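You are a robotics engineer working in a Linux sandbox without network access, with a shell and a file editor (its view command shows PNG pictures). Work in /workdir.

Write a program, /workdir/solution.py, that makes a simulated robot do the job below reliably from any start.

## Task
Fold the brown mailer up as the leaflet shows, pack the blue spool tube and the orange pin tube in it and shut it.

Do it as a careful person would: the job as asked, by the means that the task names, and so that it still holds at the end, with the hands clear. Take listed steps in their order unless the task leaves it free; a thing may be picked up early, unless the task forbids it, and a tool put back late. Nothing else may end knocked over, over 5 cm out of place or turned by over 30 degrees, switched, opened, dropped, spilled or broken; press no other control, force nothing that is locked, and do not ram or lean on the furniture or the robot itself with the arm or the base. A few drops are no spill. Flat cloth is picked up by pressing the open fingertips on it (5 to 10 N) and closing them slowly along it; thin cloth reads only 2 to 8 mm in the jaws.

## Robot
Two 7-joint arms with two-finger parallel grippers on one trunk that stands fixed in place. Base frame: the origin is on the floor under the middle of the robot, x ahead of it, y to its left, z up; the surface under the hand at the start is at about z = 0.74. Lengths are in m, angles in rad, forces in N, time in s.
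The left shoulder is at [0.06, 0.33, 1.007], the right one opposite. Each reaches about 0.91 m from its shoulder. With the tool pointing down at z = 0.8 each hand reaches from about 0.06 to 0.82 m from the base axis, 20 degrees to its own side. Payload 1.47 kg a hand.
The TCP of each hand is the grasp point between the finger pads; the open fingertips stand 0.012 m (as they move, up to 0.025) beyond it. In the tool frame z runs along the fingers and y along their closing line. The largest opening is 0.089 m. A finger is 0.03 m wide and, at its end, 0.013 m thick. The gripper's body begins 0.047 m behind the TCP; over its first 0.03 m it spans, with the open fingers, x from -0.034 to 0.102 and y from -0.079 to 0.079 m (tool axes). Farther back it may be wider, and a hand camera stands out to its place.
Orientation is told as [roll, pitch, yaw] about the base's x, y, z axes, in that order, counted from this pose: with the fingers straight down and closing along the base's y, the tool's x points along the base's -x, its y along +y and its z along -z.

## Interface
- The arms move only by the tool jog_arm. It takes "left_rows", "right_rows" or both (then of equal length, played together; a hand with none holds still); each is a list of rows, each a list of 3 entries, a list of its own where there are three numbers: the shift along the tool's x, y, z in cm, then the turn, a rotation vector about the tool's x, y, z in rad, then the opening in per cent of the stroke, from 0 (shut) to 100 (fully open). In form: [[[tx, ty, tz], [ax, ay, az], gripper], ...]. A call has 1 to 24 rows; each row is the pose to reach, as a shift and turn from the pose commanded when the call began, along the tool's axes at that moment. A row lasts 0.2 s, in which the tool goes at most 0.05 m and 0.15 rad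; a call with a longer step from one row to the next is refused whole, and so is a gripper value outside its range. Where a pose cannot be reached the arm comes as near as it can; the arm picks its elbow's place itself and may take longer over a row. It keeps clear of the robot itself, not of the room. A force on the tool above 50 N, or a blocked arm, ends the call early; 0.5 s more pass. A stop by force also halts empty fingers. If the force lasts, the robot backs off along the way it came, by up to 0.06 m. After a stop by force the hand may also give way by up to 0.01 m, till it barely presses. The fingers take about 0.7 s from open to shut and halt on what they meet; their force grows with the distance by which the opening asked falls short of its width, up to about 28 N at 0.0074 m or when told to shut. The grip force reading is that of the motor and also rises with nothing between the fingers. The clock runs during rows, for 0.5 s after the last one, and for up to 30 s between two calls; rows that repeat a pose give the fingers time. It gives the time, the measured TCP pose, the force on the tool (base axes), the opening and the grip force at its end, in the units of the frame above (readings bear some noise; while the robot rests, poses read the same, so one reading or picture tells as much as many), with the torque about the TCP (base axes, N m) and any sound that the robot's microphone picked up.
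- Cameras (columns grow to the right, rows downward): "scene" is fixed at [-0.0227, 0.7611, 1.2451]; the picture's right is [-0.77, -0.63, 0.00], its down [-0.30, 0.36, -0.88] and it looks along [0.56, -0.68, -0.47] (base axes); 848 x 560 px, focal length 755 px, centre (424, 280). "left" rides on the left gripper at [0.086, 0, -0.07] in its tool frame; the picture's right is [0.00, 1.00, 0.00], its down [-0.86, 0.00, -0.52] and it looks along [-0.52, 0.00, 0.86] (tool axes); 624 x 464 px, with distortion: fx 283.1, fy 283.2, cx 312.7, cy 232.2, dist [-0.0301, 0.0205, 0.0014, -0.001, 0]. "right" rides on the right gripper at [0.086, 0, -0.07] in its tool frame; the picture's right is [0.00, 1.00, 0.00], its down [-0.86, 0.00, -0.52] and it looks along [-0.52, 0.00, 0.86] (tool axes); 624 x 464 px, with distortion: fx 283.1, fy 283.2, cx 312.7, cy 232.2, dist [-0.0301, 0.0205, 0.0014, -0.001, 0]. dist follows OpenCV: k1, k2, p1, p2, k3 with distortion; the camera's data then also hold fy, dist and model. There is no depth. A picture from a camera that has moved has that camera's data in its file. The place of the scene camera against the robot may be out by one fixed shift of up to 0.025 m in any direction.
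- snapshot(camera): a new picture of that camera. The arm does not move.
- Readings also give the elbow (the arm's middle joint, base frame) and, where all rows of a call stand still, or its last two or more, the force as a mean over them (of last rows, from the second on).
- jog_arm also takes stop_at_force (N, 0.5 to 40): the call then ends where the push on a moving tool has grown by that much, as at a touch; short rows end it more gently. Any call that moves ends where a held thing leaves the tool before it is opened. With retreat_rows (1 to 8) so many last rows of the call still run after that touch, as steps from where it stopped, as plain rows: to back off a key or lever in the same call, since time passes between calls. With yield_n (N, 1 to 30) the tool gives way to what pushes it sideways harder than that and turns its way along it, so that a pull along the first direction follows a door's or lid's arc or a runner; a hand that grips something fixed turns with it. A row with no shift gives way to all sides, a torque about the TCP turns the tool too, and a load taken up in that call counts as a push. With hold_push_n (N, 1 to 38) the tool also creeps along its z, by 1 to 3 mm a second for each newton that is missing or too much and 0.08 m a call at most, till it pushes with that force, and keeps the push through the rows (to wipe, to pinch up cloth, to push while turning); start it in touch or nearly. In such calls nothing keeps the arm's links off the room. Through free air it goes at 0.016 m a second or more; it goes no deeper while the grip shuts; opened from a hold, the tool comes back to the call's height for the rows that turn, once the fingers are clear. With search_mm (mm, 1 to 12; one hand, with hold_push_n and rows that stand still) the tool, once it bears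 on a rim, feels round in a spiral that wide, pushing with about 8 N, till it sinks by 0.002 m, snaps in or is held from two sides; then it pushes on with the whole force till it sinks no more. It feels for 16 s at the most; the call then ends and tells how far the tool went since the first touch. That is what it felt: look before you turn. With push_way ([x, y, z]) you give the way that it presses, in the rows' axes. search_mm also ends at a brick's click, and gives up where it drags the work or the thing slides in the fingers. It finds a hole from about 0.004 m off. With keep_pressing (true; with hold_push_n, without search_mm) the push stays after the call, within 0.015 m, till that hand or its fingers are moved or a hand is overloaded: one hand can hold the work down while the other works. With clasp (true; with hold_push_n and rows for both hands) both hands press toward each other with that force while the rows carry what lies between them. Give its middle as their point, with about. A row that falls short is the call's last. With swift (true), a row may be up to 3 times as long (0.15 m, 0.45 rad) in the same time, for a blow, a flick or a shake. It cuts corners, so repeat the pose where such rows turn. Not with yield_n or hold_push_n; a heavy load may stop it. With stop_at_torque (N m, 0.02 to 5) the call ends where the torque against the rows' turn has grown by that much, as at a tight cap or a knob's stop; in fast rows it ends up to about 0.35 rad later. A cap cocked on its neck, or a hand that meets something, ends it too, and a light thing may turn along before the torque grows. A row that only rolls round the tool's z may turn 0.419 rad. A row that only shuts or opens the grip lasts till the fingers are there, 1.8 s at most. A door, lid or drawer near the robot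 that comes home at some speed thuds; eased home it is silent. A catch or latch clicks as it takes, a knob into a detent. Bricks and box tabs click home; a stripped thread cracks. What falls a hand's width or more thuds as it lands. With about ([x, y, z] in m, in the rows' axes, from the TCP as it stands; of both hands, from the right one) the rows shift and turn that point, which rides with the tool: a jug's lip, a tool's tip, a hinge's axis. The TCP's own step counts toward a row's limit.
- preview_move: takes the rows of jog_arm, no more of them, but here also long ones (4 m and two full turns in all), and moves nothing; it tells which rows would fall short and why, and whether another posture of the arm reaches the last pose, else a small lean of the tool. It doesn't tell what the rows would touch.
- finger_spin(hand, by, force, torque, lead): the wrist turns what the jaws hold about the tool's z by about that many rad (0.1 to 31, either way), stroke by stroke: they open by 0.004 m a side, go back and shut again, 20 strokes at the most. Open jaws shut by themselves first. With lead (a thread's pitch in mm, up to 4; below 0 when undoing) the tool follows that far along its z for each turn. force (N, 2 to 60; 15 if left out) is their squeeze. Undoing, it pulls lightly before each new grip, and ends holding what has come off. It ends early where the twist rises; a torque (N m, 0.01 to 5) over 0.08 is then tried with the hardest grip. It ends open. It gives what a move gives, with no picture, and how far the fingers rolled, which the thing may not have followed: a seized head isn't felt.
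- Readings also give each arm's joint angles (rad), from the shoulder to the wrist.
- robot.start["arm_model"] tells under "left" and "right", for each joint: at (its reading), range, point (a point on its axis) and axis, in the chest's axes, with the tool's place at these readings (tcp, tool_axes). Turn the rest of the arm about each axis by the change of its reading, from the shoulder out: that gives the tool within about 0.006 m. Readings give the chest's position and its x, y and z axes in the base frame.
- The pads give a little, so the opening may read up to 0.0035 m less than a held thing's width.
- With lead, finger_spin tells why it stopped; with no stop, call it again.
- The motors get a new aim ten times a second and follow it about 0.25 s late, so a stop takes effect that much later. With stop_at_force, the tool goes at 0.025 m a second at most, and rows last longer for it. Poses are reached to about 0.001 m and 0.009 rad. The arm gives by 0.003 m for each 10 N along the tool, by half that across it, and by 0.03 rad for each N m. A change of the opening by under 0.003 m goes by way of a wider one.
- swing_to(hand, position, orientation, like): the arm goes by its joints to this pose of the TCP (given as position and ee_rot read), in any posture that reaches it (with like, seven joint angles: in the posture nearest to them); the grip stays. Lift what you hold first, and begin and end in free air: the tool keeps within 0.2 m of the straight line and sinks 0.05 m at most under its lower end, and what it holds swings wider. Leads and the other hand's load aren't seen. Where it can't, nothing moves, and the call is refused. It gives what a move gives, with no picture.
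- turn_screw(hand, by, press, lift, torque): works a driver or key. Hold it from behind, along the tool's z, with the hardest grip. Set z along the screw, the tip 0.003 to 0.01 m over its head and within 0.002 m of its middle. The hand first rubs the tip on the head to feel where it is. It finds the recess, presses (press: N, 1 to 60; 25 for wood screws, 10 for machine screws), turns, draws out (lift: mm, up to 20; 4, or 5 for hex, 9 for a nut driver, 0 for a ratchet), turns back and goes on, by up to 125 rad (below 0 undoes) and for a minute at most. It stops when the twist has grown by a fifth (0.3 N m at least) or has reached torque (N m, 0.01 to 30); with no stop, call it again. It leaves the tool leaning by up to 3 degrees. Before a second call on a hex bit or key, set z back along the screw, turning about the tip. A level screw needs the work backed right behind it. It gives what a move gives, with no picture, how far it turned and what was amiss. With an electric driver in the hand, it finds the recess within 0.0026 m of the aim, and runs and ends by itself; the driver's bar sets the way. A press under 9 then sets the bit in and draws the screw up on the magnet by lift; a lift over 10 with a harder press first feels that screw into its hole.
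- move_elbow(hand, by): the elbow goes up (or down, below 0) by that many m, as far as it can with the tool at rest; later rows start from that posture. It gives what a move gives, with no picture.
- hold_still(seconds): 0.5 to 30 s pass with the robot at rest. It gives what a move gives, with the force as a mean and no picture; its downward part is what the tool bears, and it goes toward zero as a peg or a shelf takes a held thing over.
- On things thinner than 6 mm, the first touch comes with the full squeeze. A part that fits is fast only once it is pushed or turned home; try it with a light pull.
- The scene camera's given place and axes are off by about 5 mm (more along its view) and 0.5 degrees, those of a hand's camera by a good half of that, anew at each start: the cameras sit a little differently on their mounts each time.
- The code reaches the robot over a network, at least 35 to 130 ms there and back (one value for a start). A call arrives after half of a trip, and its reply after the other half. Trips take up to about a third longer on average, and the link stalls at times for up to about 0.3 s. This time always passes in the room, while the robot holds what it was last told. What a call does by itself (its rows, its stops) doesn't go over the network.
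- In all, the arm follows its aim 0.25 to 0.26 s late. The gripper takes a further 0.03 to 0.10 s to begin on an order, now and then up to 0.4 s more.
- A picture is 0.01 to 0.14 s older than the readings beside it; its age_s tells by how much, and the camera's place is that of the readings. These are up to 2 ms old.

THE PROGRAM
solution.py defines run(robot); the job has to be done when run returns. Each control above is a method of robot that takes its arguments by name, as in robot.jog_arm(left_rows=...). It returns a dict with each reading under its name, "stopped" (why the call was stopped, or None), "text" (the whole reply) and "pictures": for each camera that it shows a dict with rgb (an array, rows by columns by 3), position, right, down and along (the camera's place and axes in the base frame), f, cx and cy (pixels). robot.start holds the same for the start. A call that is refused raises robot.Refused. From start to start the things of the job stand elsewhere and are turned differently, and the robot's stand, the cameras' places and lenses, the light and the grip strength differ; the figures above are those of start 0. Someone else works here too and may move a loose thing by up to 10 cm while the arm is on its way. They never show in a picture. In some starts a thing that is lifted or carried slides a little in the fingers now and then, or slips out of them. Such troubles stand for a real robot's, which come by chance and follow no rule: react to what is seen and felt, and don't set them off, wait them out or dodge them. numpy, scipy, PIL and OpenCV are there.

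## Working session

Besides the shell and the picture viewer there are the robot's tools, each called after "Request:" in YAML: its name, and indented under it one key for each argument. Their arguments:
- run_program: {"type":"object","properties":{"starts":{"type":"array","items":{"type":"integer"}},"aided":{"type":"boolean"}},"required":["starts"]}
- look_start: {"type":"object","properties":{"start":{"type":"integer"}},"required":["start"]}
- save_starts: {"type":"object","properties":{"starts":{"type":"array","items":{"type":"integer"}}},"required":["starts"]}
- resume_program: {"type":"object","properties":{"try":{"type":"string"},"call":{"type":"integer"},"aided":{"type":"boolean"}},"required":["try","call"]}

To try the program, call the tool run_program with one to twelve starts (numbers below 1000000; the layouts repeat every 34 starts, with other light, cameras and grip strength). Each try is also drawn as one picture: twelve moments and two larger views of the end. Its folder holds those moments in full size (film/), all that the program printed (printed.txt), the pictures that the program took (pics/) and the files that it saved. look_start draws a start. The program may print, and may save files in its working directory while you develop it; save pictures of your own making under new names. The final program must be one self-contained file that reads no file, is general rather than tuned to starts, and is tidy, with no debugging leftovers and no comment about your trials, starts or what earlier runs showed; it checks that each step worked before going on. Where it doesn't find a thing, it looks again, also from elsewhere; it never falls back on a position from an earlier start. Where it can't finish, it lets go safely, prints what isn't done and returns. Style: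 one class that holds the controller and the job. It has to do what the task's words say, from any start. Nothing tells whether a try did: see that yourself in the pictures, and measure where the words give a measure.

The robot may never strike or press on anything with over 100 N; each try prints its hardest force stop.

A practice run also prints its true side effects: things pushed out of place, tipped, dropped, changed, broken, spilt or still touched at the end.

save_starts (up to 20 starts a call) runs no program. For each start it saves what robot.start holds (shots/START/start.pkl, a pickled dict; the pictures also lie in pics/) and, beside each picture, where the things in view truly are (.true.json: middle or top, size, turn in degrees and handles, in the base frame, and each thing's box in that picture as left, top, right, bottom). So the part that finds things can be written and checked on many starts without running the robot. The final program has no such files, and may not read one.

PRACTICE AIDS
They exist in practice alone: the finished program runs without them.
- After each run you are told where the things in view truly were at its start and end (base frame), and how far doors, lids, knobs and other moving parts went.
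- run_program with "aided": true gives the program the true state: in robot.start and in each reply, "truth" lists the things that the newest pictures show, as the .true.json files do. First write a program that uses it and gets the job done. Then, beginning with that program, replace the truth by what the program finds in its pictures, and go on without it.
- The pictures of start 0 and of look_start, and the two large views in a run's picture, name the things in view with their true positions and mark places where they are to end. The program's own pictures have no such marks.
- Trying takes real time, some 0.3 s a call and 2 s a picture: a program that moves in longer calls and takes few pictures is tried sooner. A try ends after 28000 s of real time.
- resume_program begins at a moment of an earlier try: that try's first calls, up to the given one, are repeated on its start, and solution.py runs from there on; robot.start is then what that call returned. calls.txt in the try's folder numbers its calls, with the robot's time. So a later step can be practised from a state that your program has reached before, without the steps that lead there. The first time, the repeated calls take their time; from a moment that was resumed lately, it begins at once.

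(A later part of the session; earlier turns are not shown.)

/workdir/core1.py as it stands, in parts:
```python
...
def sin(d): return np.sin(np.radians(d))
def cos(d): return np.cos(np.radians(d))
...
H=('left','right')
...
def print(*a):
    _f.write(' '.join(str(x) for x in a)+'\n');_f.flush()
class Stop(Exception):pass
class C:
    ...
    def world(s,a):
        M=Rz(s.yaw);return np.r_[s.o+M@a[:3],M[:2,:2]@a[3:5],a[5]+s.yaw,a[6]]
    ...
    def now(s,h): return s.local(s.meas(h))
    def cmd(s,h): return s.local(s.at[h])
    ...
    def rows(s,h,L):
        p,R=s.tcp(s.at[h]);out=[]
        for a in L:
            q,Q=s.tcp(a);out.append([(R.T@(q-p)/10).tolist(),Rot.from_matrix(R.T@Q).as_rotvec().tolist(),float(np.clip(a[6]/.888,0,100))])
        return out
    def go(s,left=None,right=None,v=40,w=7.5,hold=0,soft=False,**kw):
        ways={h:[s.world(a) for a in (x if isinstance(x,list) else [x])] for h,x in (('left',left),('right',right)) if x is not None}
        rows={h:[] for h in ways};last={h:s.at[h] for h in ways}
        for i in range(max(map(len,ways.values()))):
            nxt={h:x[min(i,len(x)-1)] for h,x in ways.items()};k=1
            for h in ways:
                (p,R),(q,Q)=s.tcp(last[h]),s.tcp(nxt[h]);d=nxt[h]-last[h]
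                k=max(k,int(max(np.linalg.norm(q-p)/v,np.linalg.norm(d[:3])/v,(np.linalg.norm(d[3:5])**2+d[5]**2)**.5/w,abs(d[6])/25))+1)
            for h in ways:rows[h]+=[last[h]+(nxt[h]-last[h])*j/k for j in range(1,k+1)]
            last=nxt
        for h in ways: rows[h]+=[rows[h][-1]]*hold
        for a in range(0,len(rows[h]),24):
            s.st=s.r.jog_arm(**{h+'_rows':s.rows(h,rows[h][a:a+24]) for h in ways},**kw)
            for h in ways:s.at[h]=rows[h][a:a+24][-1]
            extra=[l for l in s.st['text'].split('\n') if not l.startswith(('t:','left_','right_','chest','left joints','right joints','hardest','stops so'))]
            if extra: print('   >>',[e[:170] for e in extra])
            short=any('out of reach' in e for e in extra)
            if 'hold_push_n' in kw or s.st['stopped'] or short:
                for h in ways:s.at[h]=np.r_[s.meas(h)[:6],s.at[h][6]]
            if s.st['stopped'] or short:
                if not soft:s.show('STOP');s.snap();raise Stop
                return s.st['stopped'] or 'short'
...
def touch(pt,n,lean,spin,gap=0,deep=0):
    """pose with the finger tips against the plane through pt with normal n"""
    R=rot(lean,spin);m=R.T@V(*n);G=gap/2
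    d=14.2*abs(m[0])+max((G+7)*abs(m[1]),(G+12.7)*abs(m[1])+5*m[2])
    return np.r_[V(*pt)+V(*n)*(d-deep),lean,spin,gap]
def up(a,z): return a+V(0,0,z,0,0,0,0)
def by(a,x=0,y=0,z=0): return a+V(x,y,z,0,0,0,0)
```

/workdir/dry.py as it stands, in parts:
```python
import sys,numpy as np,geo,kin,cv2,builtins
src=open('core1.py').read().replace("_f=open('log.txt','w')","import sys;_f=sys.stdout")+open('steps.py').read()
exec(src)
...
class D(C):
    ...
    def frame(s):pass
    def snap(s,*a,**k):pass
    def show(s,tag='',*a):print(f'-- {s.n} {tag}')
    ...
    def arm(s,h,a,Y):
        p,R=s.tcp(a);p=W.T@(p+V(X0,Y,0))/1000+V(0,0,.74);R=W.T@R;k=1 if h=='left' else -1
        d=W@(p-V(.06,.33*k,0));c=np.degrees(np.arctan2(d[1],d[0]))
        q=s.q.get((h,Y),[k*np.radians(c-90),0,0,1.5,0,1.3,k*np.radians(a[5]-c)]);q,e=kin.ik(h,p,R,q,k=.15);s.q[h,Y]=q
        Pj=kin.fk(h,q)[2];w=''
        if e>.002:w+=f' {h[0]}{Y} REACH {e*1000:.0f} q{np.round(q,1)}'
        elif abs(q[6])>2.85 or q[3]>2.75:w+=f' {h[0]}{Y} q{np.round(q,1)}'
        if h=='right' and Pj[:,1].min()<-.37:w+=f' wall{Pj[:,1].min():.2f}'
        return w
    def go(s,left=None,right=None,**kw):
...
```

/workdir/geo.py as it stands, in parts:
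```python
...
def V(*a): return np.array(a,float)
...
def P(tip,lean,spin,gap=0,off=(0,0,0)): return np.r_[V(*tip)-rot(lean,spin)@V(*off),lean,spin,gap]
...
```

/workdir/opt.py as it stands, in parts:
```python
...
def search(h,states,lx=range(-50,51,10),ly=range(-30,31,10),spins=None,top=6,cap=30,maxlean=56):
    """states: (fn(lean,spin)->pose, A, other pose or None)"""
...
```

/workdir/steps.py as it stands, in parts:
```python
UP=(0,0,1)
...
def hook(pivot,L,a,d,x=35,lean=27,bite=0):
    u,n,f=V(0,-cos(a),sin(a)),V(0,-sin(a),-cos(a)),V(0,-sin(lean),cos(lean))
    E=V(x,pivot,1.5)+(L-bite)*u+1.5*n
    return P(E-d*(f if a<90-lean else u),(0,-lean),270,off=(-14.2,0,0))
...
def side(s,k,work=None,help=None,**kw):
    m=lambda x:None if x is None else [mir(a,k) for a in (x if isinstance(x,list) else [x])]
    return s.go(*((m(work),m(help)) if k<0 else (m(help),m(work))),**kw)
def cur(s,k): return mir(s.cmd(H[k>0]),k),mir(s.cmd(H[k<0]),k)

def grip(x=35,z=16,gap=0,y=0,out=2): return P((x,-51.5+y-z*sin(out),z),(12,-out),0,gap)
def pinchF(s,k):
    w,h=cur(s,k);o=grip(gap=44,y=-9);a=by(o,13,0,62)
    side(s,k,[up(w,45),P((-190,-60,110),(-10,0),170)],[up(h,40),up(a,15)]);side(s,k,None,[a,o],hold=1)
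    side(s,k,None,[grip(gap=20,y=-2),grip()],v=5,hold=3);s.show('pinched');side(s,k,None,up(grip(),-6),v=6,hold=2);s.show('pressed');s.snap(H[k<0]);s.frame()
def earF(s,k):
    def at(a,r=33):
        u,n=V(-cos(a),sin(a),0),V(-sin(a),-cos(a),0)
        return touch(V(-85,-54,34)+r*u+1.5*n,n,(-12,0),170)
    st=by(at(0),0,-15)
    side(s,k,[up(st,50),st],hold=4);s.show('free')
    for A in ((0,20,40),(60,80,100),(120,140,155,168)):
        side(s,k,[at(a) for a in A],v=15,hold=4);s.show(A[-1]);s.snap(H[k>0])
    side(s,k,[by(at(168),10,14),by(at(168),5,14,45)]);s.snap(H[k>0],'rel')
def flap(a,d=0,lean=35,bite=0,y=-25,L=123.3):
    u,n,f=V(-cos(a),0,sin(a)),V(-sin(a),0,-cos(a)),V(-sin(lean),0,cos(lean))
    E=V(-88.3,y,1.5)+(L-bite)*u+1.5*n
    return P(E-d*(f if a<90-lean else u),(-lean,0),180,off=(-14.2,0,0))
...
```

```bash
cd /workdir && cat $(ls -dt runs/* | head -1)/log.txt | cut -c1-600
```

```text
['stopped', 'text', 't', 'left_position', 'left_ee_rot', 'left_wrist_force', 'left_wrist_torque', 'left_finger_gap', 'left_grip_force', 'left_joint angles', 'left_elbow', 'right_position', 'right_ee_rot', 'right_wrist_force', 'right_wrist_torque', 'right_finger_gap', 'right_grip_force', 'right_joint angles', 'right_elbow', 'chest position', 'chest axes', 'taken', 'truth', 'pictures', 'arm_model']
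taken
180 t 130.8 (178) l [-86.7  -8.5  18.4] F[ 4.4 -1.6  4.3] gap9.8 | r [ 33.2 -50.5   8.4] F[-5.8  0.8 -4. ] gap2.9  
t: 130.8
left_position: [0.4095, 0.1206, 0.7832]
left_ee_rot: [0.009, 0.0, -3.122]
left_wrist_force: [-1.4, -4.5, 4.3]
left_mean force: [-0.79, -5.46, 4.87]
left_wrist_torque: [-0.25, 0.16, 0.27]
left_finger_gap: 0.0098
left_grip_force: 27.2
left_joint angles: [2.403, -0.476, -1.913, 2.435, -0.749, 0.675, 1.096]
left_elbow: [0.2049, 0.3935, 1.2578]
right_position: [0.3709, -0.0059, 0.7723]
right_ee_rot: [-0.038, -0.204, 1.607]
right_wrist_force: [0.6, 5.8, -4.0]
right_mean force: [0.47, 5.34, -3.54]
right_wrist_torque: [-0.3, -0.06, -0.16]
right_finger_gap: 0.0029
right_grip_force: 25.2
right_joint angles: [2.124, 0.997, -1.393, 2.344, 1.475, 1.063, 1.342]
right_elbow: [-0.027, -0.0906, 1.1598]
left joints allow a turn about the tool's z of: [4.363, -2.269]
chest position: [-0.0, 0.0003, 1.007]
chest axes: [[1.0, 0.0, 0.0], [0.0, 1.0, 0.0], [0.0, 0.0, 1.0]]
  SNAP  l (array([-1.,  1.,  3.]), 0.0, 1) bw=19 fw=88 lfe=90 liw=108 low=90 lwt=72
  SNAP rel l (array([0., 2., 4.]), 0.0, 1) bw=19 fw=86 lfe=89 liw=100 low=90 lwt=79
   >> ['heard: click']
-3 t 137.3 (194) l [-88.6  -8.6  62.2] F[-1.1 -3.   9.2] | r [ 35.4 -49.6   8.7] F[ 0.1  2.7 -2.4] gap3.1  
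  SNAP  l (array([1., 2., 3.]), 0.0, 1) bw=19 fw=87 lfe=90 liw=94 low=90 lwt=86
-7 t 138.8 (198) l [-88.1  -8.4  61.5] F[-2.5 -6.8 17.3] | r [ 35.6 -49.4   8.5] F[-0.5  3.6 -2.9] gap3.1  
  SNAP  l (array([1., 3., 3.]), -1.0, 1) bw=19 fw=87 lfe=90 liw=89 low=90 lwt=91
-12 t 140.3 (203) l [-87.3  -7.8  61. ] F[-6.8 -9.  31.7] | r [ 35.8 -49.2   8.3] F[-0.1  4.3 -4. ] gap3.1  
  SNAP  l (array([2., 3., 3.]), -1.0, 1) bw=19 fw=87 lfe=91 liw=85 low=91 lwt=94
  SNAP  l (array([0., 1., 4.]), 0.0, 1) bw=19 fw=87 lfe=89 liw=85 low=90 lwt=94
  SNAP  l (array([ 1., -7., 18.]), -1.0, 19) bw=19 fw=87 lfe=89 liw=85 low=90 lwt=94
  SNAP  l (array([ 1., -7., 18.]), -1.0, 19) bw=19 fw=87 lfe=89 liw=85 low=90 lwt=94
{'name': 'brown mailer left inner wall', 'centre': [0.423, 0.115, 0.786], 'handles': [[0.416, 0.114, 0.766]], 'moves': 'turns', 'axis': [0.95, 0.01, -0.32], 'pivot': [0.432, 0.115, 0.813], 'now': 85.3, 'shut_open': [90.0, 0.0]} {'name': 'brown mailer', 'centre': [0.414, 0.033, 0.758], 'size': [0.176, 0.103, 0.003], 'yaw': -89.0, 'tilt': 19, 'foot_top_z': [0.74, 0.776]}
```

```bash
cd /workdir
cat > t1.py <<'E'
exec(open('opt.py').read())
import sys
def earB(e,lean,spin,r=33,h=14,a=87):
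    u,n=V(0,cos(a),sin(a)),V(0,sin(a),-cos(a));d=V(-cos(e),0,0)-sin(e)*n;m=V(-sin(e),0,0)+cos(e)*n
    return touch(V(-85,51.5,1.5)+h*u+r*d+1.5*m,m,lean,spin)
Hp=grip(x=45)
for e in (0,30,60,90,120,155):
    print('e',e)
    search('left',[(lambda l,sp:earB(e,l,sp),{'fw':87,'bw':87,'lfe':90,'lbe':e},Hp)],lx=range(-50,1,10),ly=range(-30,21,10),spins=(-90,-60,90,120,150,180,210),top=5)
E
time python3 t1.py
```

```text
e 0
(np.float64(13.1), (-40, 10), 120, '0 card motor') 
(np.float64(10.6), (-40, 10), 150, '0 card motor') 
(np.float64(10.5), (-40, 20), 120, '0 table') 
(np.float64(10.5), (-40, -10), 150, '0 card motor') 
(np.float64(9.7), (-40, 20), 90, '0 card body') 
e 30
(np.float64(12.7), (-40, 0), 150, '0 card body') 
(np.float64(12.7), (-40, -10), 210, '0 card motor') 
(np.float64(12.0), (-20, -30), 90, '0 card body') 
(np.float64(11.9), (-30, -30), 90, '0 card body') 
(np.float64(11.0), (-40, 10), 210, '0 card body') 
e 60
(np.float64(18.9), (-30, -20), 90, '0 card body') 
(np.float64(14.1), (-40, -10), 180, '0 card body') 
(np.float64(12.0), (-20, -30), 120, '0 card body') 
(np.float64(12.0), (-40, -10), 210, '0 card motor') 
(np.float64(10.8), (-10, -30), 120, '0 card body')  l412 q[ 0.5  0.2  0.   2.8  0.2 -0.5  0.8]
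e 90
(np.float64(15.2), (-30, -20), 210, '0 card body') 
(np.float64(12.9), (-10, -20), -90, '0 card motor')  l412 q[ 0.5  0.1  0.1  2.8  0.2 -0.1 -2.8]
(np.float64(11.9), (-40, -10), 90, '0 card knuckle') 
(np.float64(11.5), (-30, -20), 120, '0 card body') 
(np.float64(11.3), (-30, -30), 120, '0 card knuckle') 
e 120
(np.float64(11.3), (-10, -20), -90, '0 card body')  l412 q[ 0.7  0.1 -0.   2.7  0.5 -0.1 -3. ]
(np.float64(10.7), (0, -20), -90, '0 card body') 
(np.float64(10.5), (-30, -20), 120, '0 card body') 
(np.float64(9.2), (-10, -20), -60, '0 card body') 
(np.float64(8.5), (0, -20), -60, '0 card body') 
e 155
(np.float64(9.1), (-10, -20), -90, '0 card motor')  l412 q[ 0.8  0.2 -0.2  2.7  0.4 -0.1 -2.9]
(np.float64(8.2), (0, -20), -90, '0 hand knuckle') 
(np.float64(6.7), (-40, -10), 90, '0 card brk') 
(np.float64(6.4), (-40, -20), 120, '0 card body') 
(np.float64(5.4), (0, -20), -60, '0 card body') 
real	0m17.030s
user	0m15.794s
sys	0m1.190s
```

```bash
cd /workdir && python3 - <<'E'
t=open('steps.py').read()
a=t.index('def B1');b=t.index('def mir')
t=t[:a]+'''def wait(s,t): s.st=s.r.hold_still(seconds=t)
def B1(s):
    Hd=touch((15,88,3),UP,(0,22),90);h0=hook(51.5,161.4,0,14)
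    s.A={};s.go([up(Hd,40),up(Hd,8)],[by(h0,0,-12,50),by(h0,0,-12,0)],hold=1)
    s.go(up(Hd,-10),v=6,hold=1);s.show('hold')
    s.go(right=hook(51.5,161.4,0,14,bite=3),v=6,hold=1);s.show('bite')
    for A in ((5,10,15,20,30),(40,50,62,75,88,100)):
        s.A={'plate':A[-1]};s.go(right=[hook(51.5,161.4,a,min(28,14+max(0,a-15)*.4),bite=3) for a in A],v=20,hold=1);s.show(A[-1]);s.snap('right')
    wait(s,4)
    s.A={'plate':45};s.go(right=[hook(51.5,161.4,a,28) for a in (85,70,55,42)]+[by(hook(51.5,161.4,42,28),0,-35,0)]);s.snap('right','rel')
def B2(s):
    Hd=s.cmd('left');R=s.cmd('right')
    at=lambda a:touch(V(-15,51.5-27*cos(a)+1.5*sin(a),1.5+27*sin(a)+1.5*cos(a)),(0,sin(a),cos(a)),(0,3+a*.4),90)
    s.go([up(Hd,25),by(at(48),0,6,6)],[by(R,0,-20,0)]);s.snap('left')
    s.A={'bw':45};s.go([at(a) for a in (48,36,24,12,0)],v=8);s.go(up(at(0),-9),v=6,hold=1);s.show('down');s.snap('left')
def F(s):
    s.frame();hk=lambda a,d=14,bite=0:hook(-51.5,58.4,a,d,x=38+max(0,a-90)*.15,lean=27+max(0,a-90)*.22,bite=bite);h0=hk(0)
    s.go(right=[by(h0,0,-15,50),by(h0,0,-12,0)],hold=1)
    s.go(right=hk(0,bite=5),v=6,hold=1);s.show('bite')
    s.go(right=[hk(a,bite=max(0,6-a/10)) for a in (10,20,30,45,60)],v=12);s.show(60);s.snap('right');s.frame()
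    s.A={'bw':45,'fw':140};s.go(right=[hk(a,12) for a in (75,90,105,120,135,144)],v=12,hold=2);s.show('over');s.snap('right');wait(s,20);s.show()
    s.A={'bw':45,'fw':85};s.go(right=[hk(a) for a in (120,95,78)]+[by(hk(78),0,-10,10),by(hk(78),30,-10,50)]);s.snap('right','rel')
def back(a,L,d=0,x=0,lean=0):
    u,n=V(0,cos(a),sin(a)),V(0,sin(a),-cos(a))
    return P(V(x,51.5,1.5)+L*u+1.5*n-d*(V(0,sin(lean),cos(lean)) if a<90-lean else u),(0,lean),90,off=(-14.2,0,0))
def B3(s):
    s.frame();Hd=touch((165,-5,3),UP,(15,0),0);L=s.cmd('left');st=by(back(44,210.5,32,-20),0,16)
    s.go([up(L,110),P((-20,120,175),(0,0),90),up(st,65)],[P((165,-70,90),(10,0),300),P((165,-5,40),(15,0),360),up(Hd,8)+V(0,0,0,0,0,360,0)] if 0 else [P((165,-70,100),(10,0),180),P((165,-5,40),(15,0),0),up(Hd,8)],hold=1)
    s.go(st,up(Hd,-9),v=12,hold=1);s.show('hold');s.snap('left')
    s.A={'bw':112,'fw':85};s.go([back(a,210.5,32-(a-44)*.25,-20+(a-44)*.7) for a in (44,52,62,74,86,100,114)],v=25,hold=1);s.show(114);s.snap('right')
    s.go([back(114,120,x=35),back(114,46,x=35)],v=25,hold=1);s.show('slid');s.snap('right')
    s.A={'bw':141,'fw':85};s.go([back(a,46,x=35) for a in (125,135,146)],v=8,hold=2);s.show('over');s.snap('right');wait(s,20);s.show()
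    s.A={'bw':85,'fw':85};s.go([back(125,48,x=35),back(110,48,x=35),back(110,195,x=35),back(95,195,x=35),back(78,195,x=35),up(back(78,195,x=35),50)]);s.snap('right','rel')
'''+t[b:]
t=t.replace("def earF","""def earB(s,k):
    def at(e,r=33,h=14,a=86):
        u,n=V(0,cos(a),sin(a)),V(0,sin(a),-cos(a));d=V(-cos(e),0,0)-sin(e)*n;m=V(-sin(e),0,0)+cos(e)*n
        return touch(V(-85,51.5,1.5)+h*u+r*d+1.5*m,m,(np.interp(e,(0,30,60,120,155),(-40,-38,-31,-30,-35)),np.interp(e,(0,30,60,120,155),(10,-6,-20,-20,-22))),120)
    st=by(at(0),0,10)
    side(s,k,[by(st,-70,0,60),by(st,-30,0,0),st],hold=1);s.show('free')
    for A in ((0,15,30,45),(60,80,100),(120,140,158)):
        s.A['lbe' if k<0 else 'rbe']=A[-1];side(s,k,[at(a) for a in A],v=15,hold=3);s.show(A[-1]);s.snap(H[k<0])
    wait(s,4);s.A['lbe' if k<0 else 'rbe']=85
    side(s,k,[at(a) for a in (130,100,75)]+[by(at(75),-30,0,30)]);s.snap(H[k<0],'rel')
def earF""")
open('steps.py','w').write(t)
t=open('dry.py').read()
t=t.replace("X0=-40\n","X0=-40\ndef wait(s,t):pass\n")
open('dry.py','w').write(t)
E
python3 dry.py "s=D(P((-120,0,28),(0,0),90),P((120,0,28),(0,0),90));B1(s);B2(s);F(s);B3(s);pinchF(s,-1);earB(s,-1)"
```

```text
1 hh 21 body   
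-- 2 hold
3   r[-3.3, fw, finger] 
-- 3 bite
4   r[-1.7, fw, finger] 
-- 4 30
5 hh 6 motor l[-0.3, fw, motor]  
-- 5 100
6 hh 17 motor   
8  l[3.4, lid, cam]  
9  l[-1.6, lid, cam]  
-- 9 down
10  l[-1.6, lid, cam]  
11  l[-1.6, lid, cam] r[-5.1, fw, finger] 
-- 11 bite
12  l[-1.6, lid, cam]  
-- 12 60
13 hh 20 motor l[-1.6, lid, cam]  
-- 13 over
-- 13 
14 hh 22 motor l[-1.6, lid, cam]  
15     l480 REACH 9 q[ 0.4  1.1 -0.   0.4  0.   1.6  0.4]
16     l480 REACH 4 q[ 0.4  1.2 -0.   0.4  0.   1.6  0.4]
-- 16 hold
17  l[-1.2, tuck, finger] r[4.2, rw, motor]  l480 REACH 672 q[ 0.7  1.9 -0.  -0.1  0.   2.9  0.7]
-- 17 114
18 hh 24 knuckle l[-2.5, tuck, motor, -1.6, lid, motor] r[4.2, rw, motor]  l480 REACH 738 q[ 0.6  2.1  0.  -0.1 -0.   2.7  0.6]
-- 18 slid
19 hh 16 motor    l480 REACH 719 q[ 0.6  2.1 -0.  -0.1  0.   2.7  0.6]
-- 19 over
-- 19 
20 hh 18 motor    l480 REACH 369 q[ 0.6  1.5  0.  -0.1 -0.   2.3  0.6]
21     l412 q[ 0.2 -0.5 -0.   2.8  0.2  0.8  1.5] l480 REACH 692 q[ 0.2  2.1  0.1 -0.1  0.5  3.   2. ]
23   r[-1.0, fw, finger] 
-- 23 pinched
24   r[-0.5, fw, finger] 
-- 24 pressed
25   r[-0.5, fw, finger]  l480 REACH 470 q[-0.1  2.1 -0.  -0.1  1.   2.3  1.1]
-- 25 free
26  l[-2.5, lw, knuckle] r[-0.5, fw, finger]  l480 REACH 614 q[-0.1  2.1 -0.  -0.1  1.   2.4  1.4]
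-- 26 45
27   r[-0.5, fw, finger]  l480 REACH 687 q[-0.   2.1 -0.  -0.1  1.   2.5  1.5]
-- 27 100
28   r[-0.5, fw, finger]  l480 REACH 709 q[ 0.   2.1 -0.  -0.1  1.   2.4  1.6]
-- 28 158
29   r[-0.5, fw, finger]  l480 REACH 683 q[-0.1  2.1  0.  -0.1  1.   2.5  1.5]
```

```bash
cd /workdir && python3 - <<'E'
t=open('dry.py').read()
t=t.replace("s.q[h,Y]=q\n","s.q[h,Y]=q\n        if e>.002:del s.q[h,Y]\n")
open('dry.py','w').write(t)
E
cat > t1.py <<'E'
exec(open('opt.py').read())
import sys
def earB(e,lean,spin,r=33,h=14,a=85):
    u,n=V(0,cos(a),sin(a)),V(0,sin(a),-cos(a));d=V(-cos(e),0,0)-sin(e)*n;m=V(-sin(e),0,0)+cos(e)*n
    return touch(V(-85,51.5,1.5)+h*u+r*d+1.5*m,m,lean,spin)
Hp=grip(x=45)
for sp in (90,120,150,180,210):
  print('SPIN',sp)
  for e in (0,30,60,90,120,150):
    search('left',[(lambda l,sp:earB(e,l,sp),{'fw':87,'bw':87,'lbe':e},Hp)],lx=range(-50,1,5),ly=range(-30,21,5),spins=(sp,),top=1)
E
time python3 t1.py | sed 's/np.float64//'
```

```text
SPIN 90
((10.3), (-40, 20), 90, '0 card body') 
((11.6), (-20, -30), 90, '0 card body') 
((19.4), (-30, -25), 90, '0 card knuckle') 
((12.8), (-30, -5), 90, '0 card body') 
((13.8), (-40, -5), 90, '0 card body') 
((8.2), (-40, -10), 90, '0 card brk') 
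SPIN 120
((14.0), (-40, 5), 120, '0 card motor') 
((10.9), (-40, 20), 120, '0 card body') 
((11.9), (-20, -30), 120, '0 card body') 
((13.2), (-30, -25), 120, '0 card body') 
((6.3), (-40, -20), 120, '0 card body') 
((4.5), (-30, -20), 120, '0 card cam') 
SPIN 150
((11.6), (-35, 20), 150, '0 card motor') 
((13.1), (-40, 0), 150, '0 card body') 
((7.7), (-45, -15), 150, '0 card knuckle') 
((3.2), (-20, -25), 150, '0 card knuckle') 
((1.7), (0, -25), 150, '0 card body') 
((-3.6), (0, -25), 150, '0 card knuckle') 
SPIN 180
((10.9), (-35, 20), 180, '0 card body') 
((15.3), (-35, -20), 180, '0 card motor') 
((13.9), (-40, -10), 180, '0 card body') 
((7.2), (-35, -20), 180, '0 card body') 
((1.3), (-40, -15), 180, '0 card knuckle') 
((-5.2), (-45, -20), 180, '0 card knuckle') 
SPIN 210
((8.2), (-45, 20), 210, '0 table') 
((14.5), (-45, 10), 210, '0 table') 
((12.6), (-35, -15), 210, '0 card motor') 
((13.0), (-35, -15), 210, '0 card body') 
((5.0), (-40, -10), 210, '0 card body') 
((-1.5), (-45, -15), 210, '0 card cam') 
real	0m29.080s
user	0m26.873s
sys	0m2.414s
```

```bash
cd /workdir && python3 - <<'E'
t=open('steps.py').read()
a=t.index('def earB');b=t.index('def earF')
t=t[:a]+'''def earB(s,k):
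    def at(e,r=34,a=85):
        u,n=V(0,cos(a),sin(a)),V(0,sin(a),-cos(a));d=V(-cos(e),0,0)-sin(e)*n;m=V(-sin(e),0,0)+cos(e)*n
        return touch(V(-85,51.5,1.5)+np.interp(e,(0,60,120),(17,17,26))*u+r*d+1.5*m,m,(np.interp(e,(0,90,125),(-40,-40,-44)),np.interp(e,(0,30,60,90),(8,-4,-12,-17))),180)
    st=by(at(0),0,10)
    side(s,k,[by(st,-80,0,60),by(st,-35,0,0),st],hold=1);s.show('free')
    for A in ((0,15,30),(45,60),(80,100),(112,125)):
        s.A['lbe' if k<0 else 'rbe']=A[-1];side(s,k,[at(a) for a in A],v=15,hold=3);s.show(A[-1]);s.snap(H[k<0])
    wait(s,8);s.A['lbe' if k<0 else 'rbe']=70
    side(s,k,[at(a) for a in (100,80,60)]+[by(at(60),-30,0,30)]);s.snap(H[k<0],'rel')
'''+t[b:]
t=t.replace("touch(V(-15,51.5-27*cos(a)+1.5*sin(a),1.5+27*sin(a)+1.5*cos(a)),(0,sin(a),cos(a)),(0,3+a*.4),90)","touch(V(-15,51.5-33*cos(a)+1.5*sin(a),1.5+33*sin(a)+1.5*cos(a)),(0,sin(a),cos(a)),(0,a*.45),90)")
a=t.index('def B3');b=t.index('def mir')
t=t[:a]+'''def B3(s):
    s.frame();Hd=touch((170,-5,3),UP,(15,0),0);L=s.cmd('left');st=by(back(44,210.5,32,-35,-4),0,14)
    s.go([up(L,110),P((-35,120,175),(0,-10),90),up(st,62)-V(0,0,0,0,8,0,0)],[P((170,-70,100),(10,0),180),P((170,-5,40),(15,0),0),up(Hd,8)],hold=1)
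    s.go(st,up(Hd,-9),v=12,hold=1);s.show('hold');s.snap('left')
    s.A={'bw':112,'fw':85};s.go([back(a,210.5,32-(a-44)*.25,-35+(a-44)*.7,-4+(a-44)*.17) for a in (44,52,62,74,86,100,114)],v=25,hold=1);s.show(114);s.snap('right')
    bk=lambda a,L:back(a,L,0,15,8)
    s.go([bk(114,120),bk(114,46)],v=25,hold=1);s.show('slid');s.snap('right')
    s.A={'bw':141,'fw':85};s.go([bk(a,46) for a in (125,135,146)],v=8,hold=2);s.show('over');s.snap('right');wait(s,20);s.show()
    s.A={'bw':85,'fw':85};s.go([bk(125,48),bk(110,48),bk(110,195),bk(95,195),bk(78,195),up(bk(78,195),50)]);s.snap('right','rel')
'''+t[b:]
a=t.index('def pinchF');b=t.index('def earB')
t=t[:a]+'''def pinchF(s,k):
    w,h=cur(s,k);o=grip(gap=36,y=-3);a=by(o,13,0,62)
    side(s,k,[by(w,-120,0,5),P((-230,20,130),(-10,0),170)],[up(h,70),up(a,15)]);side(s,k,None,[a,o],hold=1)
    side(s,k,None,[grip(gap=20,y=-2),grip()],v=5,hold=3);s.show('pinched');side(s,k,None,up(grip(),-6),v=6,hold=2);s.show('pressed');s.snap(H[k<0]);s.frame()
'''+t[b:]
t=t.replace("def grip(x=35,z=16,gap=0,y=0,out=2)","def grip(x=45,z=16,gap=0,y=0,out=0)")
open('steps.py','w').write(t)
E
python3 dry.py "s=D(P((-120,0,28),(0,0),90),P((120,0,28),(0,0),90));B1(s);B2(s);F(s);B3(s);pinchF(s,-1);s.A['fw']=90;earB(s,-1);earF(s,-1)"
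```

```text
1 hh 21 body   
-- 2 hold
3   r[-3.3, fw, finger] 
-- 3 bite
4   r[-1.7, fw, finger] 
-- 4 30
5 hh 6 motor l[-0.3, fw, motor]  
-- 5 100
6 hh 17 motor   
-- 9 down
11   r[-5.1, fw, finger] 
-- 11 bite
-- 12 60
13 hh 12 body   
-- 13 over
-- 13 
14 hh 14 motor   
15     wall-0.38
-- 16 hold
-- 17 114
-- 18 slid
-- 19 over
-- 19 
23   r[-2.3, fw, finger] 
-- 23 pinched
24   r[-1.7, fw, finger] 
-- 24 pressed
-- 25 free
-- 26 30
-- 27 60
-- 28 100
29  l[-1.4, lw, knuckle]  
-- 29 125
31     l412 q[ 0.5 -0.2 -0.   2.9  0.5  0.4  1.5]
-- 31 free
32  l[-2.2, lfe, finger]   l412 q[ 0.5 -0.1 -0.   2.8  0.5  0.4  1.4]
-- 32 40
33  l[-5.1, lw, knuckle]  
-- 33 100
34  l[2.9, lid, knuckle]  
-- 34 168
35 hh 24 motor l[-4.0, tuck, knuckle, -0.8, lid, knuckle]  
```

```bash
cd /workdir && python3 - <<'E'
t=open('steps.py').read()
a=t.index('def earF');b=t.index('def flap')
t=t[:a]+'''def earF(s,k):
    def at(a,r=30):
        u,n=V(-cos(a),sin(a),0),V(-sin(a),-cos(a),0)
        return touch(V(-85,-52,34)+r*u+1.5*n,n,(-14,np.interp(a,(20,90),(0,-15))),175)
    st=by(at(0),0,-14);w,h=cur(s,k)
    side(s,k,[P((-200,-30,90),(-25,-10),175),up(st,50),st],hold=1);s.show('free')
    for A in ((0,20,40),(60,80,100),(120,140,158)):
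        s.A['lfe' if k<0 else 'rfe']=A[-1];side(s,k,[at(a) for a in A],v=15,hold=3);s.show(A[-1]);s.snap(H[k<0])
    s.A['lfe' if k<0 else 'rfe']=85
    side(s,k,[at(a) for a in (135,110,85,70)]+[by(at(70),-20,-10,45)]);s.snap(H[k<0],'rel')
'''+t[b:]
open('steps.py','w').write(t)
E
python3 dry.py "s=D(P((-120,60,58),(-40,0),180),grip(),{'fw':90,'bw':85,'lbe':68});earF(s,-1)"
cat > j.py <<'E'
def job(s):
    s.snap('left');s.frame();B1(s);B2(s);F(s);B3(s);pinchF(s,-1);earB(s,-1);earF(s,-1);s.snap()
E
cat core1.py steps.py j.py > solution.py
```

```text
1     l412 q[ 0.5 -0.2 -0.   2.9  0.5  0.4  1.5]
-- 1 free
2     l412 q[ 0.5 -0.1  0.   2.8  0.6  0.3  1.4]
-- 2 40
3     l412 q[ 0.7 -0.   0.   2.8  0.9  0.   1.3]
-- 3 100
4  l[-5.9, lfe, finger, -2.2, fw, finger]   l412 q[0.7 0.  0.  2.8 0.7 0.  1.5]
-- 4 158
5     l412 q[ 0.4 -0.3  0.   2.9  0.4  0.4  1.6]
```

Request:
resume_program:
  try: "024_start25"
  call: 12
  aided: true

```text
start 25: the program ran to its end; ended at 95 s after 34 calls; force stops 1, the hardest at 50 N; side effects: sample box back is still touched; sample box lid is still touched; sample box right inner is still touched; picture: runs/030_start25/film.png
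truly, at the start (base frame, m): brown mailer middle [0.514, -0.014, 0.741], turned -81.0 degrees; blue spool tube middle [0.513, 0.349, 0.753], turned -176.0 degrees; brown mailer inside top [0.518, -0.013, 0.743], turned -81.0 degrees; orange pin tube middle [0.488, -0.274, 0.753], turned 28.0 degrees; brown mailer left inner wall middle [0.485, 0.166, 0.741], turned to -0.0 degrees (shut 90.0, open 0.0); brown mailer left wall top middle [0.49, 0.135, 0.741], turned to -0.0 degrees (shut 90.0, open 0.0); brown mailer left back ear middle [0.576, 0.105, 0.741], turned to 0.0 degrees (shut 90.0, open 0.0); brown mailer left outer wall middle [0.495, 0.102, 0.741], turned to -0.0 degrees (shut 90.0, open 0.0); brown mailer left lid wing middle [0.657, 0.109, 0.741], turned to 0.0 degrees (shut 90.0, open 0.0); brown mailer right front ear middle [0.453, -0.133, 0.741], turned to -0.0 degrees (shut 90.0, open 0.0); brown mailer right wall top middle [0.539, -0.163, 0.741], turned to -0.0 degrees (shut 90.0, open 0.0); brown mailer right outer wall middle [0.534, -0.131, 0.741], turned to -0.0 degrees (shut 90.0, open 0.0); brown mailer right inner wall middle [0.544, -0.195, 0.741], turned to -0.0 degrees (shut 90.0, open 0.0); brown mailer front wall middle [0.435, -0.027, 0.741], turned to 0.0 degrees (shut 90.0, open 0.0); brown mailer left front ear middle [0.419, 0.079, 0.741], turned to -0.0 degrees (shut 90.0, open 0.0); brown mailer back wall middle [0.595, -0.001, 0.741], turned to -0.0 degrees (shut 90.0, open 0.0)
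truly, at the end (base frame, m): brown mailer middle [0.416, 0.035, 0.741], turned -88.0 degrees; blue spool tube middle [0.513, 0.349, 0.753], turned -176.0 degrees; brown mailer inside top [0.42, 0.035, 0.743], turned -88.0 degrees; orange pin tube middle [0.488, -0.274, 0.753], turned 28.0 degrees; brown mailer right inner wall middle [0.424, -0.148, 0.741], turned to 0.2 degrees (shut 90.0, open 0.0); brown mailer right wall top middle [0.423, -0.116, 0.741], turned to -0.2 degrees (shut 90.0, open 0.0); brown mailer lid middle [0.432, 0.035, 0.844], turned to 0.7 degrees (shut 90.0, open 0.0); brown mailer back wall middle [0.458, 0.036, 0.77], turned to 109.0 degrees (shut 90.0, open 0.0); brown mailer right outer wall middle [0.421, -0.083, 0.742], turned to 0.0 degrees (shut 90.0, open 0.0); brown mailer right back ear middle [0.463, -0.071, 0.768], turned to -0.2 degrees (shut 90.0, open 0.0); brown mailer right front ear middle [0.366, -0.075, 0.769], turned to -0.5 degrees (shut 90.0, open 0.0); brown mailer right lid wing middle [0.436, -0.063, 0.844], turned to 0.4 degrees (shut 90.0, open 0.0); brown mailer tuck flap middle [0.406, 0.034, 0.915], turned to 1.0 degrees (shut 90.0, open 0.0); brown mailer front wall middle [0.361, 0.032, 0.77], turned to 82.7 degrees (shut 90.0, open 0.0); brown mailer left lid wing middle [0.427, 0.134, 0.844], turned to 0.3 degrees (shut 90.0, open 0.0); brown mailer left back ear middle [0.454, 0.144, 0.768], turned to 0.1 degrees (shut 90.0, open 0.0)
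truly, parts that move: brown mailer left inner wall turns from 90 (shut) to 0 (open) degrees: -0 at the start, -0 to -0 on the way, -0 at the end; brown mailer left wall top turns from 90 (shut) to 0 (open) degrees: -0 at the start, -0 to 0.7 on the way, 0.6 at the end; brown mailer left back ear turns from 90 (shut) to 0 (open) degrees: 0 at the start, 0 to 0.2 on the way, 0.1 at the end; brown mailer left outer wall turns from 90 (shut) to 0 (open) degrees: -0 at the start, -0 to 0.1 on the way, 0 at the end; brown mailer left lid wing turns from 90 (shut) to 0 (open) degrees: 0 at the start, 0 to 0.3 on the way, 0.3 at the end; brown mailer right front ear turns from 90 (shut) to 0 (open) degrees: -0 at the start, -9.1 to 0.1 on the way, -0.5 at the end; brown mailer right wall top turns from 90 (shut) to 0 (open) degrees: -0 at the start, -0.6 to 0.4 on the way, -0.2 at the end; brown mailer right outer wall turns from 90 (shut) to 0 (open) degrees: -0 at the start, -0 to 1.1 on the way, 0 at the end
```

```bash
cd /workdir && cat $(ls -dt runs/* | head -1)/log.txt | cut -c1-300
```

```text
  SNAP  l (array([-39., 414.,   2.]), 1.0, 0) 
hold t 28.4 (14) l [16.4 89.9  8.1] F[-4.  -5.6 17.8] | r [  33.9 -128.4  -19.2] F[ 1.3 -0.3  0.3]  
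bite t 29.8 (17) l [16.4 90.1  8.1] F[-3.6 -4.1 17.5] | r [  34.5 -114.8  -19.3] F[ 0.7 -3.  -0.2]  
30 t 31.8 (20) l [16.9 91.3  8.9] F[-3.4 -2.4 18.8] | r [ 34.5 -91.4  54.6] F[ 0.4 -2.4  0. ]  
  SNAP  r (array([ 2.,  9., 31.]), 0.0, 26) bw=19 fw=6 l=7
100 t 35.0 (30) l [16.9 91.2  8.2] F[-2.5 -1.  17.2] | r [ 34.5  59.  123.2] F[-0.1 -1.2  0.4]  
  SNAP  r (array([ 3., 62., 56.]), 0.0, 98) bw=95 fw=3 l=3
  SNAP rel r (array([ 2., 22., 42.]), 0.0, 51) bw=50
  SNAP  l (array([ 2., 21., 41.]), 0.0, 50) bw=49
down t 46.6 (58) l [-14.7  19.    2.7] F[-6.6 -5.3 22.3] | r [  34.  -124.3   76.8] F[-0.3 -0.4 -0.5]  
  SNAP  l (array([3., 2., 1.]), 0.0, 0) bw=46
bite t 49.7 (67) l [-17.   19.    2.6] F[-4.1 -1.4 18.2] | r [  37.7 -113.8  -19.9] F[ 2.  -3.3 -0.5]  
60 t 51.7 (72) l [-16.6  19.6   2.6] F[-3.5 -1.  18.4] | r [ 37.8 -89.4  30.7] F[ 0.3 -2.5 -2.7]  
  SNAP  r (array([1., 3., 1.]), 0.0, 0) bw=46 fw=56
over t 55.0 (84) l [-17.5  17.2   2.7] F[-2.  -0.4 18. ] | r [ 41.6 -27.5  24.2] F[-2.3 -5.1  5. ]  
  SNAP  r (array([ 1., -0.,  1.]), 1.0, 0) bw=46 fw=139 lfe=-8 rfe=-8
 t 75.7 (121) l [-17.   17.5   2.7] F[-0.9  0.9 18.4] | r [ 42.  -27.   24.1] F[-2.  -4.1  4.5]  
  SNAP rel r (array([1., 1., 1.]), 1.0, 0) bw=46 fw=83
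   >> ['the right forearm leant on something, up to 21 N']
hold t 89.3 (147) l [-34.6 233.9 116.7] F[ 0.   0.  -0.3] | r [169.7  -4.5   6.2] F[  1.7 -10.2  27.7]  
  SNAP  l (array([-1., -2.,  2.]), 0.0, 0) bw=46 fw=83
114 t 92.8 (159) l [ 13.3 -12.9 180.5] F[-0.1  0.7  0. ] | r [169.7  -4.3   6.2] F[-0.1 -9.2 27.4]  
  SNAP  r (array([-1., -2.,  3.]), 0.0, 1) bw=109 fw=83 l=7
   >> ['stopped in row 8 (left hand): the force on the tool passed its limit at 50 N (the readings are from after the stop); the commanded pose is now the measured one']
STOP t 95.1 (168) l [14.  44.4 55.6] F[-1.3  0.9  4.4] | r [170.4  -4.    6.7] F[ 1.7 -1.1  3.1] stopped in row 8 (left hand): the force  
  SNAP  s (array([-1., -4.,  1.]), 0.0, 0) bw=109 fw=83
```

View /workdir/runs/030_start25/film.png

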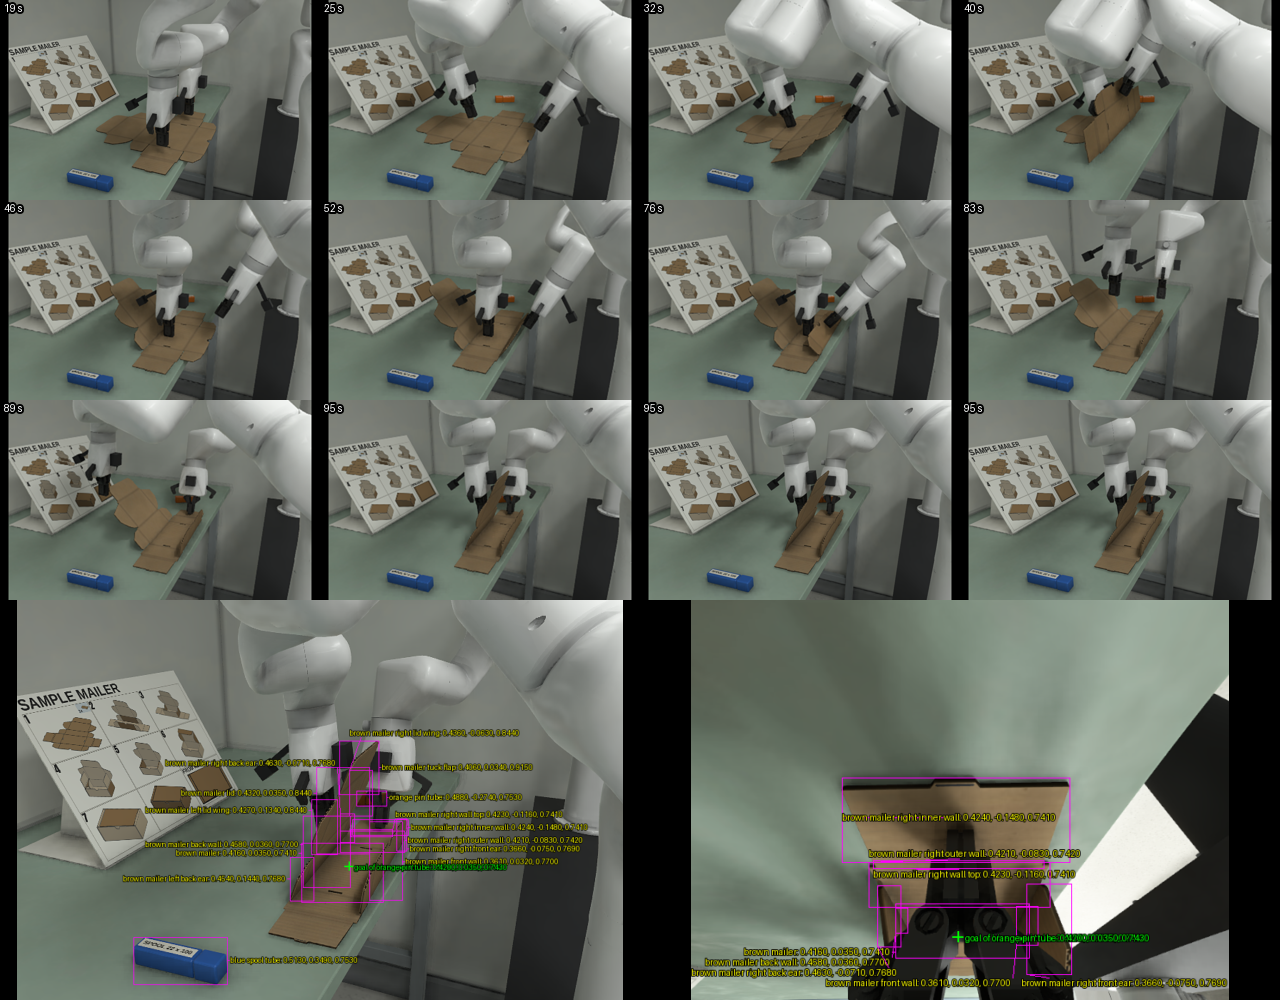

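```bash
cd /workdir && cat runs/030_start25/calls.txt | tail -36 | tr '\n' ';'; cat runs/030_start25/printed.txt | head
```

```text
11 19.1 s snapshot;12 19.9 s hold_still;13 20.0 s snapshot;14 25.4 s jog_arm;15 26.8 s jog_arm;16 28.4 s jog_arm;17 29.8 s jog_arm;18 31.8 s jog_arm;19 31.8 s snapshot;20 35.0 s jog_arm;21 35.1 s snapshot;22 39.7 s hold_still;23 41.5 s jog_arm;24 41.6 s snapshot;25 42.8 s jog_arm;26 42.9 s snapshot;27 45.5 s jog_arm;28 46.6 s jog_arm;29 46.7 s snapshot;30 48.3 s jog_arm;31 49.7 s jog_arm;32 51.7 s jog_arm;33 51.8 s snapshot;34 55.0 s jog_arm;35 55.1 s snapshot;36 75.7 s hold_still;37 77.5 s jog_arm;38 77.6 s snapshot;39 83.0 s jog_arm;40 87.3 s jog_arm;41 89.3 s jog_arm;42 89.4 s snapshot;43 92.8 s jog_arm;44 92.9 s snapshot;45 95.1 s jog_arm;46 95.2 s snapshot;
```

```bash
cd /workdir && python3 - <<'E'
t=open('core1.py').read()
t=t.replace("            for h in ways:s.at[h]=rows[h][a:a+24][-1]\n","            for h in ways:s.at[h]=rows[h][a:a+24][-1]\n            _q.write(repr({'t':s.st['t'],'rows':{h:np.round(rows[h][a:a+24],2).tolist() for h in ways},'q':{h:list(s.st[h+'_joint angles']) for h in H},'el':{h:list(s.st[h+'_elbow']) for h in H}})+'\\n');_q.flush()\n")
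t=t.replace("class Stop(Exception)","_q=open('q.txt','w')\nclass Stop(Exception)")
open('core1.py','w').write(t)
E
cat > j.py <<'E'
def job(s):
    s.snap('left');s.frame();s.at['left']=s.world(up(s.now('left'),-9))
    print(s.st['right_joint angles'],s.st['right_elbow'],s.st['left_joint angles'],s.st['left_elbow'])
    W=[s.cmd('right'),P((170,-70,100),(10,0),180),P((170,-5,40),(15,0),0)]
    for a,b in zip(W,W[1:]):
        for u in np.arange(1,7)/6:
            s.go(right=a+(b-a)*u);print(np.round(s.now('right')),s.st['right_joint angles'],s.st['right_elbow'])
    s.snap()
E
cat core1.py steps.py j.py > solution.py
```

```text
(no output)
```

Request:
resume_program:
  try: "030_start25"
  call: 38
  aided: true

```text
start 25: the program ran to its end; ended at 95 s after 14 calls; force stops 0; side effects: sample box is still touched; picture: runs/031_start25/film.png
truly, at the start (base frame, m): brown mailer middle [0.514, -0.014, 0.741], turned -81.0 degrees; blue spool tube middle [0.513, 0.349, 0.753], turned -176.0 degrees; brown mailer inside top [0.518, -0.013, 0.743], turned -81.0 degrees; orange pin tube middle [0.488, -0.274, 0.753], turned 28.0 degrees; brown mailer left inner wall middle [0.485, 0.166, 0.741], turned to -0.0 degrees (shut 90.0, open 0.0); brown mailer left wall top middle [0.49, 0.135, 0.741], turned to -0.0 degrees (shut 90.0, open 0.0); brown mailer left back ear middle [0.576, 0.105, 0.741], turned to 0.0 degrees (shut 90.0, open 0.0); brown mailer left outer wall middle [0.495, 0.102, 0.741], turned to -0.0 degrees (shut 90.0, open 0.0); brown mailer left lid wing middle [0.657, 0.109, 0.741], turned to 0.0 degrees (shut 90.0, open 0.0); brown mailer right front ear middle [0.453, -0.133, 0.741], turned to -0.0 degrees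 (shut 90.0, open 0.0); brown mailer right wall top middle [0.539, -0.163, 0.741], turned to -0.0 degrees (shut 90.0, open 0.0); brown mailer right outer wall middle [0.534, -0.131, 0.741], turned to -0.0 degrees (shut 90.0, open 0.0); brown mailer right inner wall middle [0.544, -0.195, 0.741], turned to -0.0 degrees (shut 90.0, open 0.0); brown mailer front wall middle [0.435, -0.027, 0.741], turned to 0.0 degrees (shut 90.0, open 0.0); brown mailer left front ear middle [0.419, 0.079, 0.741], turned to -0.0 degrees (shut 90.0, open 0.0); brown mailer back wall middle [0.595, -0.001, 0.741], turned to -0.0 degrees (shut 90.0, open 0.0)
truly, at the end (base frame, m): brown mailer middle [0.419, 0.035, 0.741], turned -88.0 degrees; blue spool tube middle [0.513, 0.349, 0.753], turned -176.0 degrees; brown mailer inside top [0.423, 0.035, 0.743], turned -88.0 degrees; brown mailer back wall middle [0.491, 0.037, 0.763], turned to 46.5 degrees (shut 90.0, open 0.0); brown mailer right inner wall middle [0.425, -0.148, 0.742], turned to -0.0 degrees (shut 90.0, open 0.0); brown mailer right wall top middle [0.424, -0.116, 0.742], turned to 0.4 degrees (shut 90.0, open 0.0); brown mailer front wall middle [0.364, 0.033, 0.77], turned to 83.0 degrees (shut 90.0, open 0.0); brown mailer right outer wall middle [0.423, -0.083, 0.742], turned to 0.0 degrees (shut 90.0, open 0.0); brown mailer right front ear middle [0.367, -0.074, 0.769], turned to -0.4 degrees (shut 90.0, open 0.0); brown mailer left back ear middle [0.486, 0.144, 0.762], turned to 0.2 degrees (shut 90.0, open 0.0); brown mailer left outer wall middle [0.415, 0.153, 0.742], turned to 0.0 degrees (shut 90.0, open 0.0); brown mailer right back ear middle [0.493, -0.07, 0.762], turned to 0.2 degrees (shut 90.0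, open 0.0); brown mailer left front ear middle [0.36, 0.14, 0.769], turned to -0.4 degrees (shut 90.0, open 0.0); brown mailer lid middle [0.545, 0.039, 0.821], turned to 0.5 degrees (shut 90.0, open 0.0); brown mailer left wall top middle [0.414, 0.186, 0.742], turned to 0.6 degrees (shut 90.0, open 0.0); brown mailer left lid wing middle [0.542, 0.137, 0.821], turned to 0.3 degrees (shut 90.0, open 0.0)
truly, parts that move: brown mailer left inner wall turns from 90 (shut) to 0 (open) degrees: -0 at the start, -0 to -0 on the way, -0 at the end; brown mailer left wall top turns from 90 (shut) to 0 (open) degrees: -0 at the start, -0 to 0.7 on the way, 0.6 at the end; brown mailer left back ear turns from 90 (shut) to 0 (open) degrees: 0 at the start, 0 to 0.2 on the way, 0.2 at the end; brown mailer left outer wall turns from 90 (shut) to 0 (open) degrees: -0 at the start, -0 to 0.1 on the way, 0 at the end; brown mailer left lid wing turns from 90 (shut) to 0 (open) degrees: 0 at the start, 0 to 0.3 on the way, 0.3 at the end; brown mailer right front ear turns from 90 (shut) to 0 (open) degrees: -0 at the start, -9.5 to 0.1 on the way, -0.4 at the end; brown mailer right wall top turns from 90 (shut) to 0 (open) degrees: -0 at the start, -0 to 0.4 on the way, 0.4 at the end; brown mailer right outer wall turns from 90 (shut) to 0 (open) degrees: -0 at the start, -0 to 0.1 on the way, 0 at the end
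```

```bash
cd /workdir && cat $(ls -dt runs/* | head -1)/log.txt | cut -c1-300
```

```text
  SNAP  l (array([-35., 419.,   1.]), 2.0, 0) bw=46 fw=83
[2.056, -0.321, -1.096, 2.63, -1.175, 0.719, -1.269] [0.1335, -0.3723, 1.2939] [2.745, -0.658, -2.098, 2.201, -0.867, 0.768, 1.25] [0.2628, 0.3666, 1.2243]
[ 83. -84.  90.   1. -23. 254.   0.] [1.957, -0.414, -1.084, 2.662, -1.136, 0.709, -1.131] [0.1373, -0.4026, 1.2867]
[100. -81.  92.   3. -18. 239.   0.] [1.88, -0.499, -1.096, 2.677, -1.066, 0.716, -1.014] [0.14, -0.4262, 1.2754]
[118. -78.  94.   5. -13. 224.   0.] [1.813, -0.576, -1.119, 2.688, -0.995, 0.731, -0.902] [0.1413, -0.4584, 1.2656]
[135. -76.  96.   6.  -9. 209.   0.] [1.733, -0.628, -1.124, 2.693, -0.895, 0.744, -0.801] [0.1303, -0.4737, 1.2566]
[153. -73.  99.   8.  -5. 195.   0.] [1.682, -0.677, -1.152, 2.677, -0.796, 0.782, -0.696] [0.1266, -0.4894, 1.2492]
   >> ['the right forearm leant on something, up to 12 N']
[169. -70. 101.  10.   0. 180.   0.] [1.639, -0.684, -1.178, 2.649, -0.67, 0.822, -0.595] [0.118, -0.4988, 1.2456]
   >> ['the right forearm leant on something, up to 20 N']
[170. -59.  90.  11.  -0. 150.   0.] [1.607, -0.553, -1.185, 2.651, -0.543, 0.707, -0.199] [0.1148, -0.4662, 1.2693]
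[170. -48.  80.  11.   0. 120.   0.] [1.602, -0.426, -1.197, 2.644, -0.368, 0.614, 0.164] [0.1128, -0.4327, 1.2813]
[170. -37.  70.  13.  -0.  90.   0.] [1.607, -0.309, -1.21, 2.639, -0.166, 0.538, 0.511] [0.1152, -0.3995, 1.295]
[171. -27.  61.  13.  -0.  59.   0.] [1.651, -0.185, -1.244, 2.615, 0.077, 0.503, 0.838] [0.1138, -0.3624, 1.2994]
[170. -15.  51.  14.  -0.  30.   0.] [1.801, 0.012, -1.37, 2.566, 0.49, 0.529, 1.028] [0.1075, -0.3024, 1.3012]
[170.  -5.  40.  15.  -0.  -0.   0.] [1.686, 0.216, -1.257, 2.506, 0.824, 0.623, 1.297] [0.0999, -0.2461, 1.2903]
  SNAP  s (array([0., 0., 1.]), 0.0, 0) bw=46 fw=83
```

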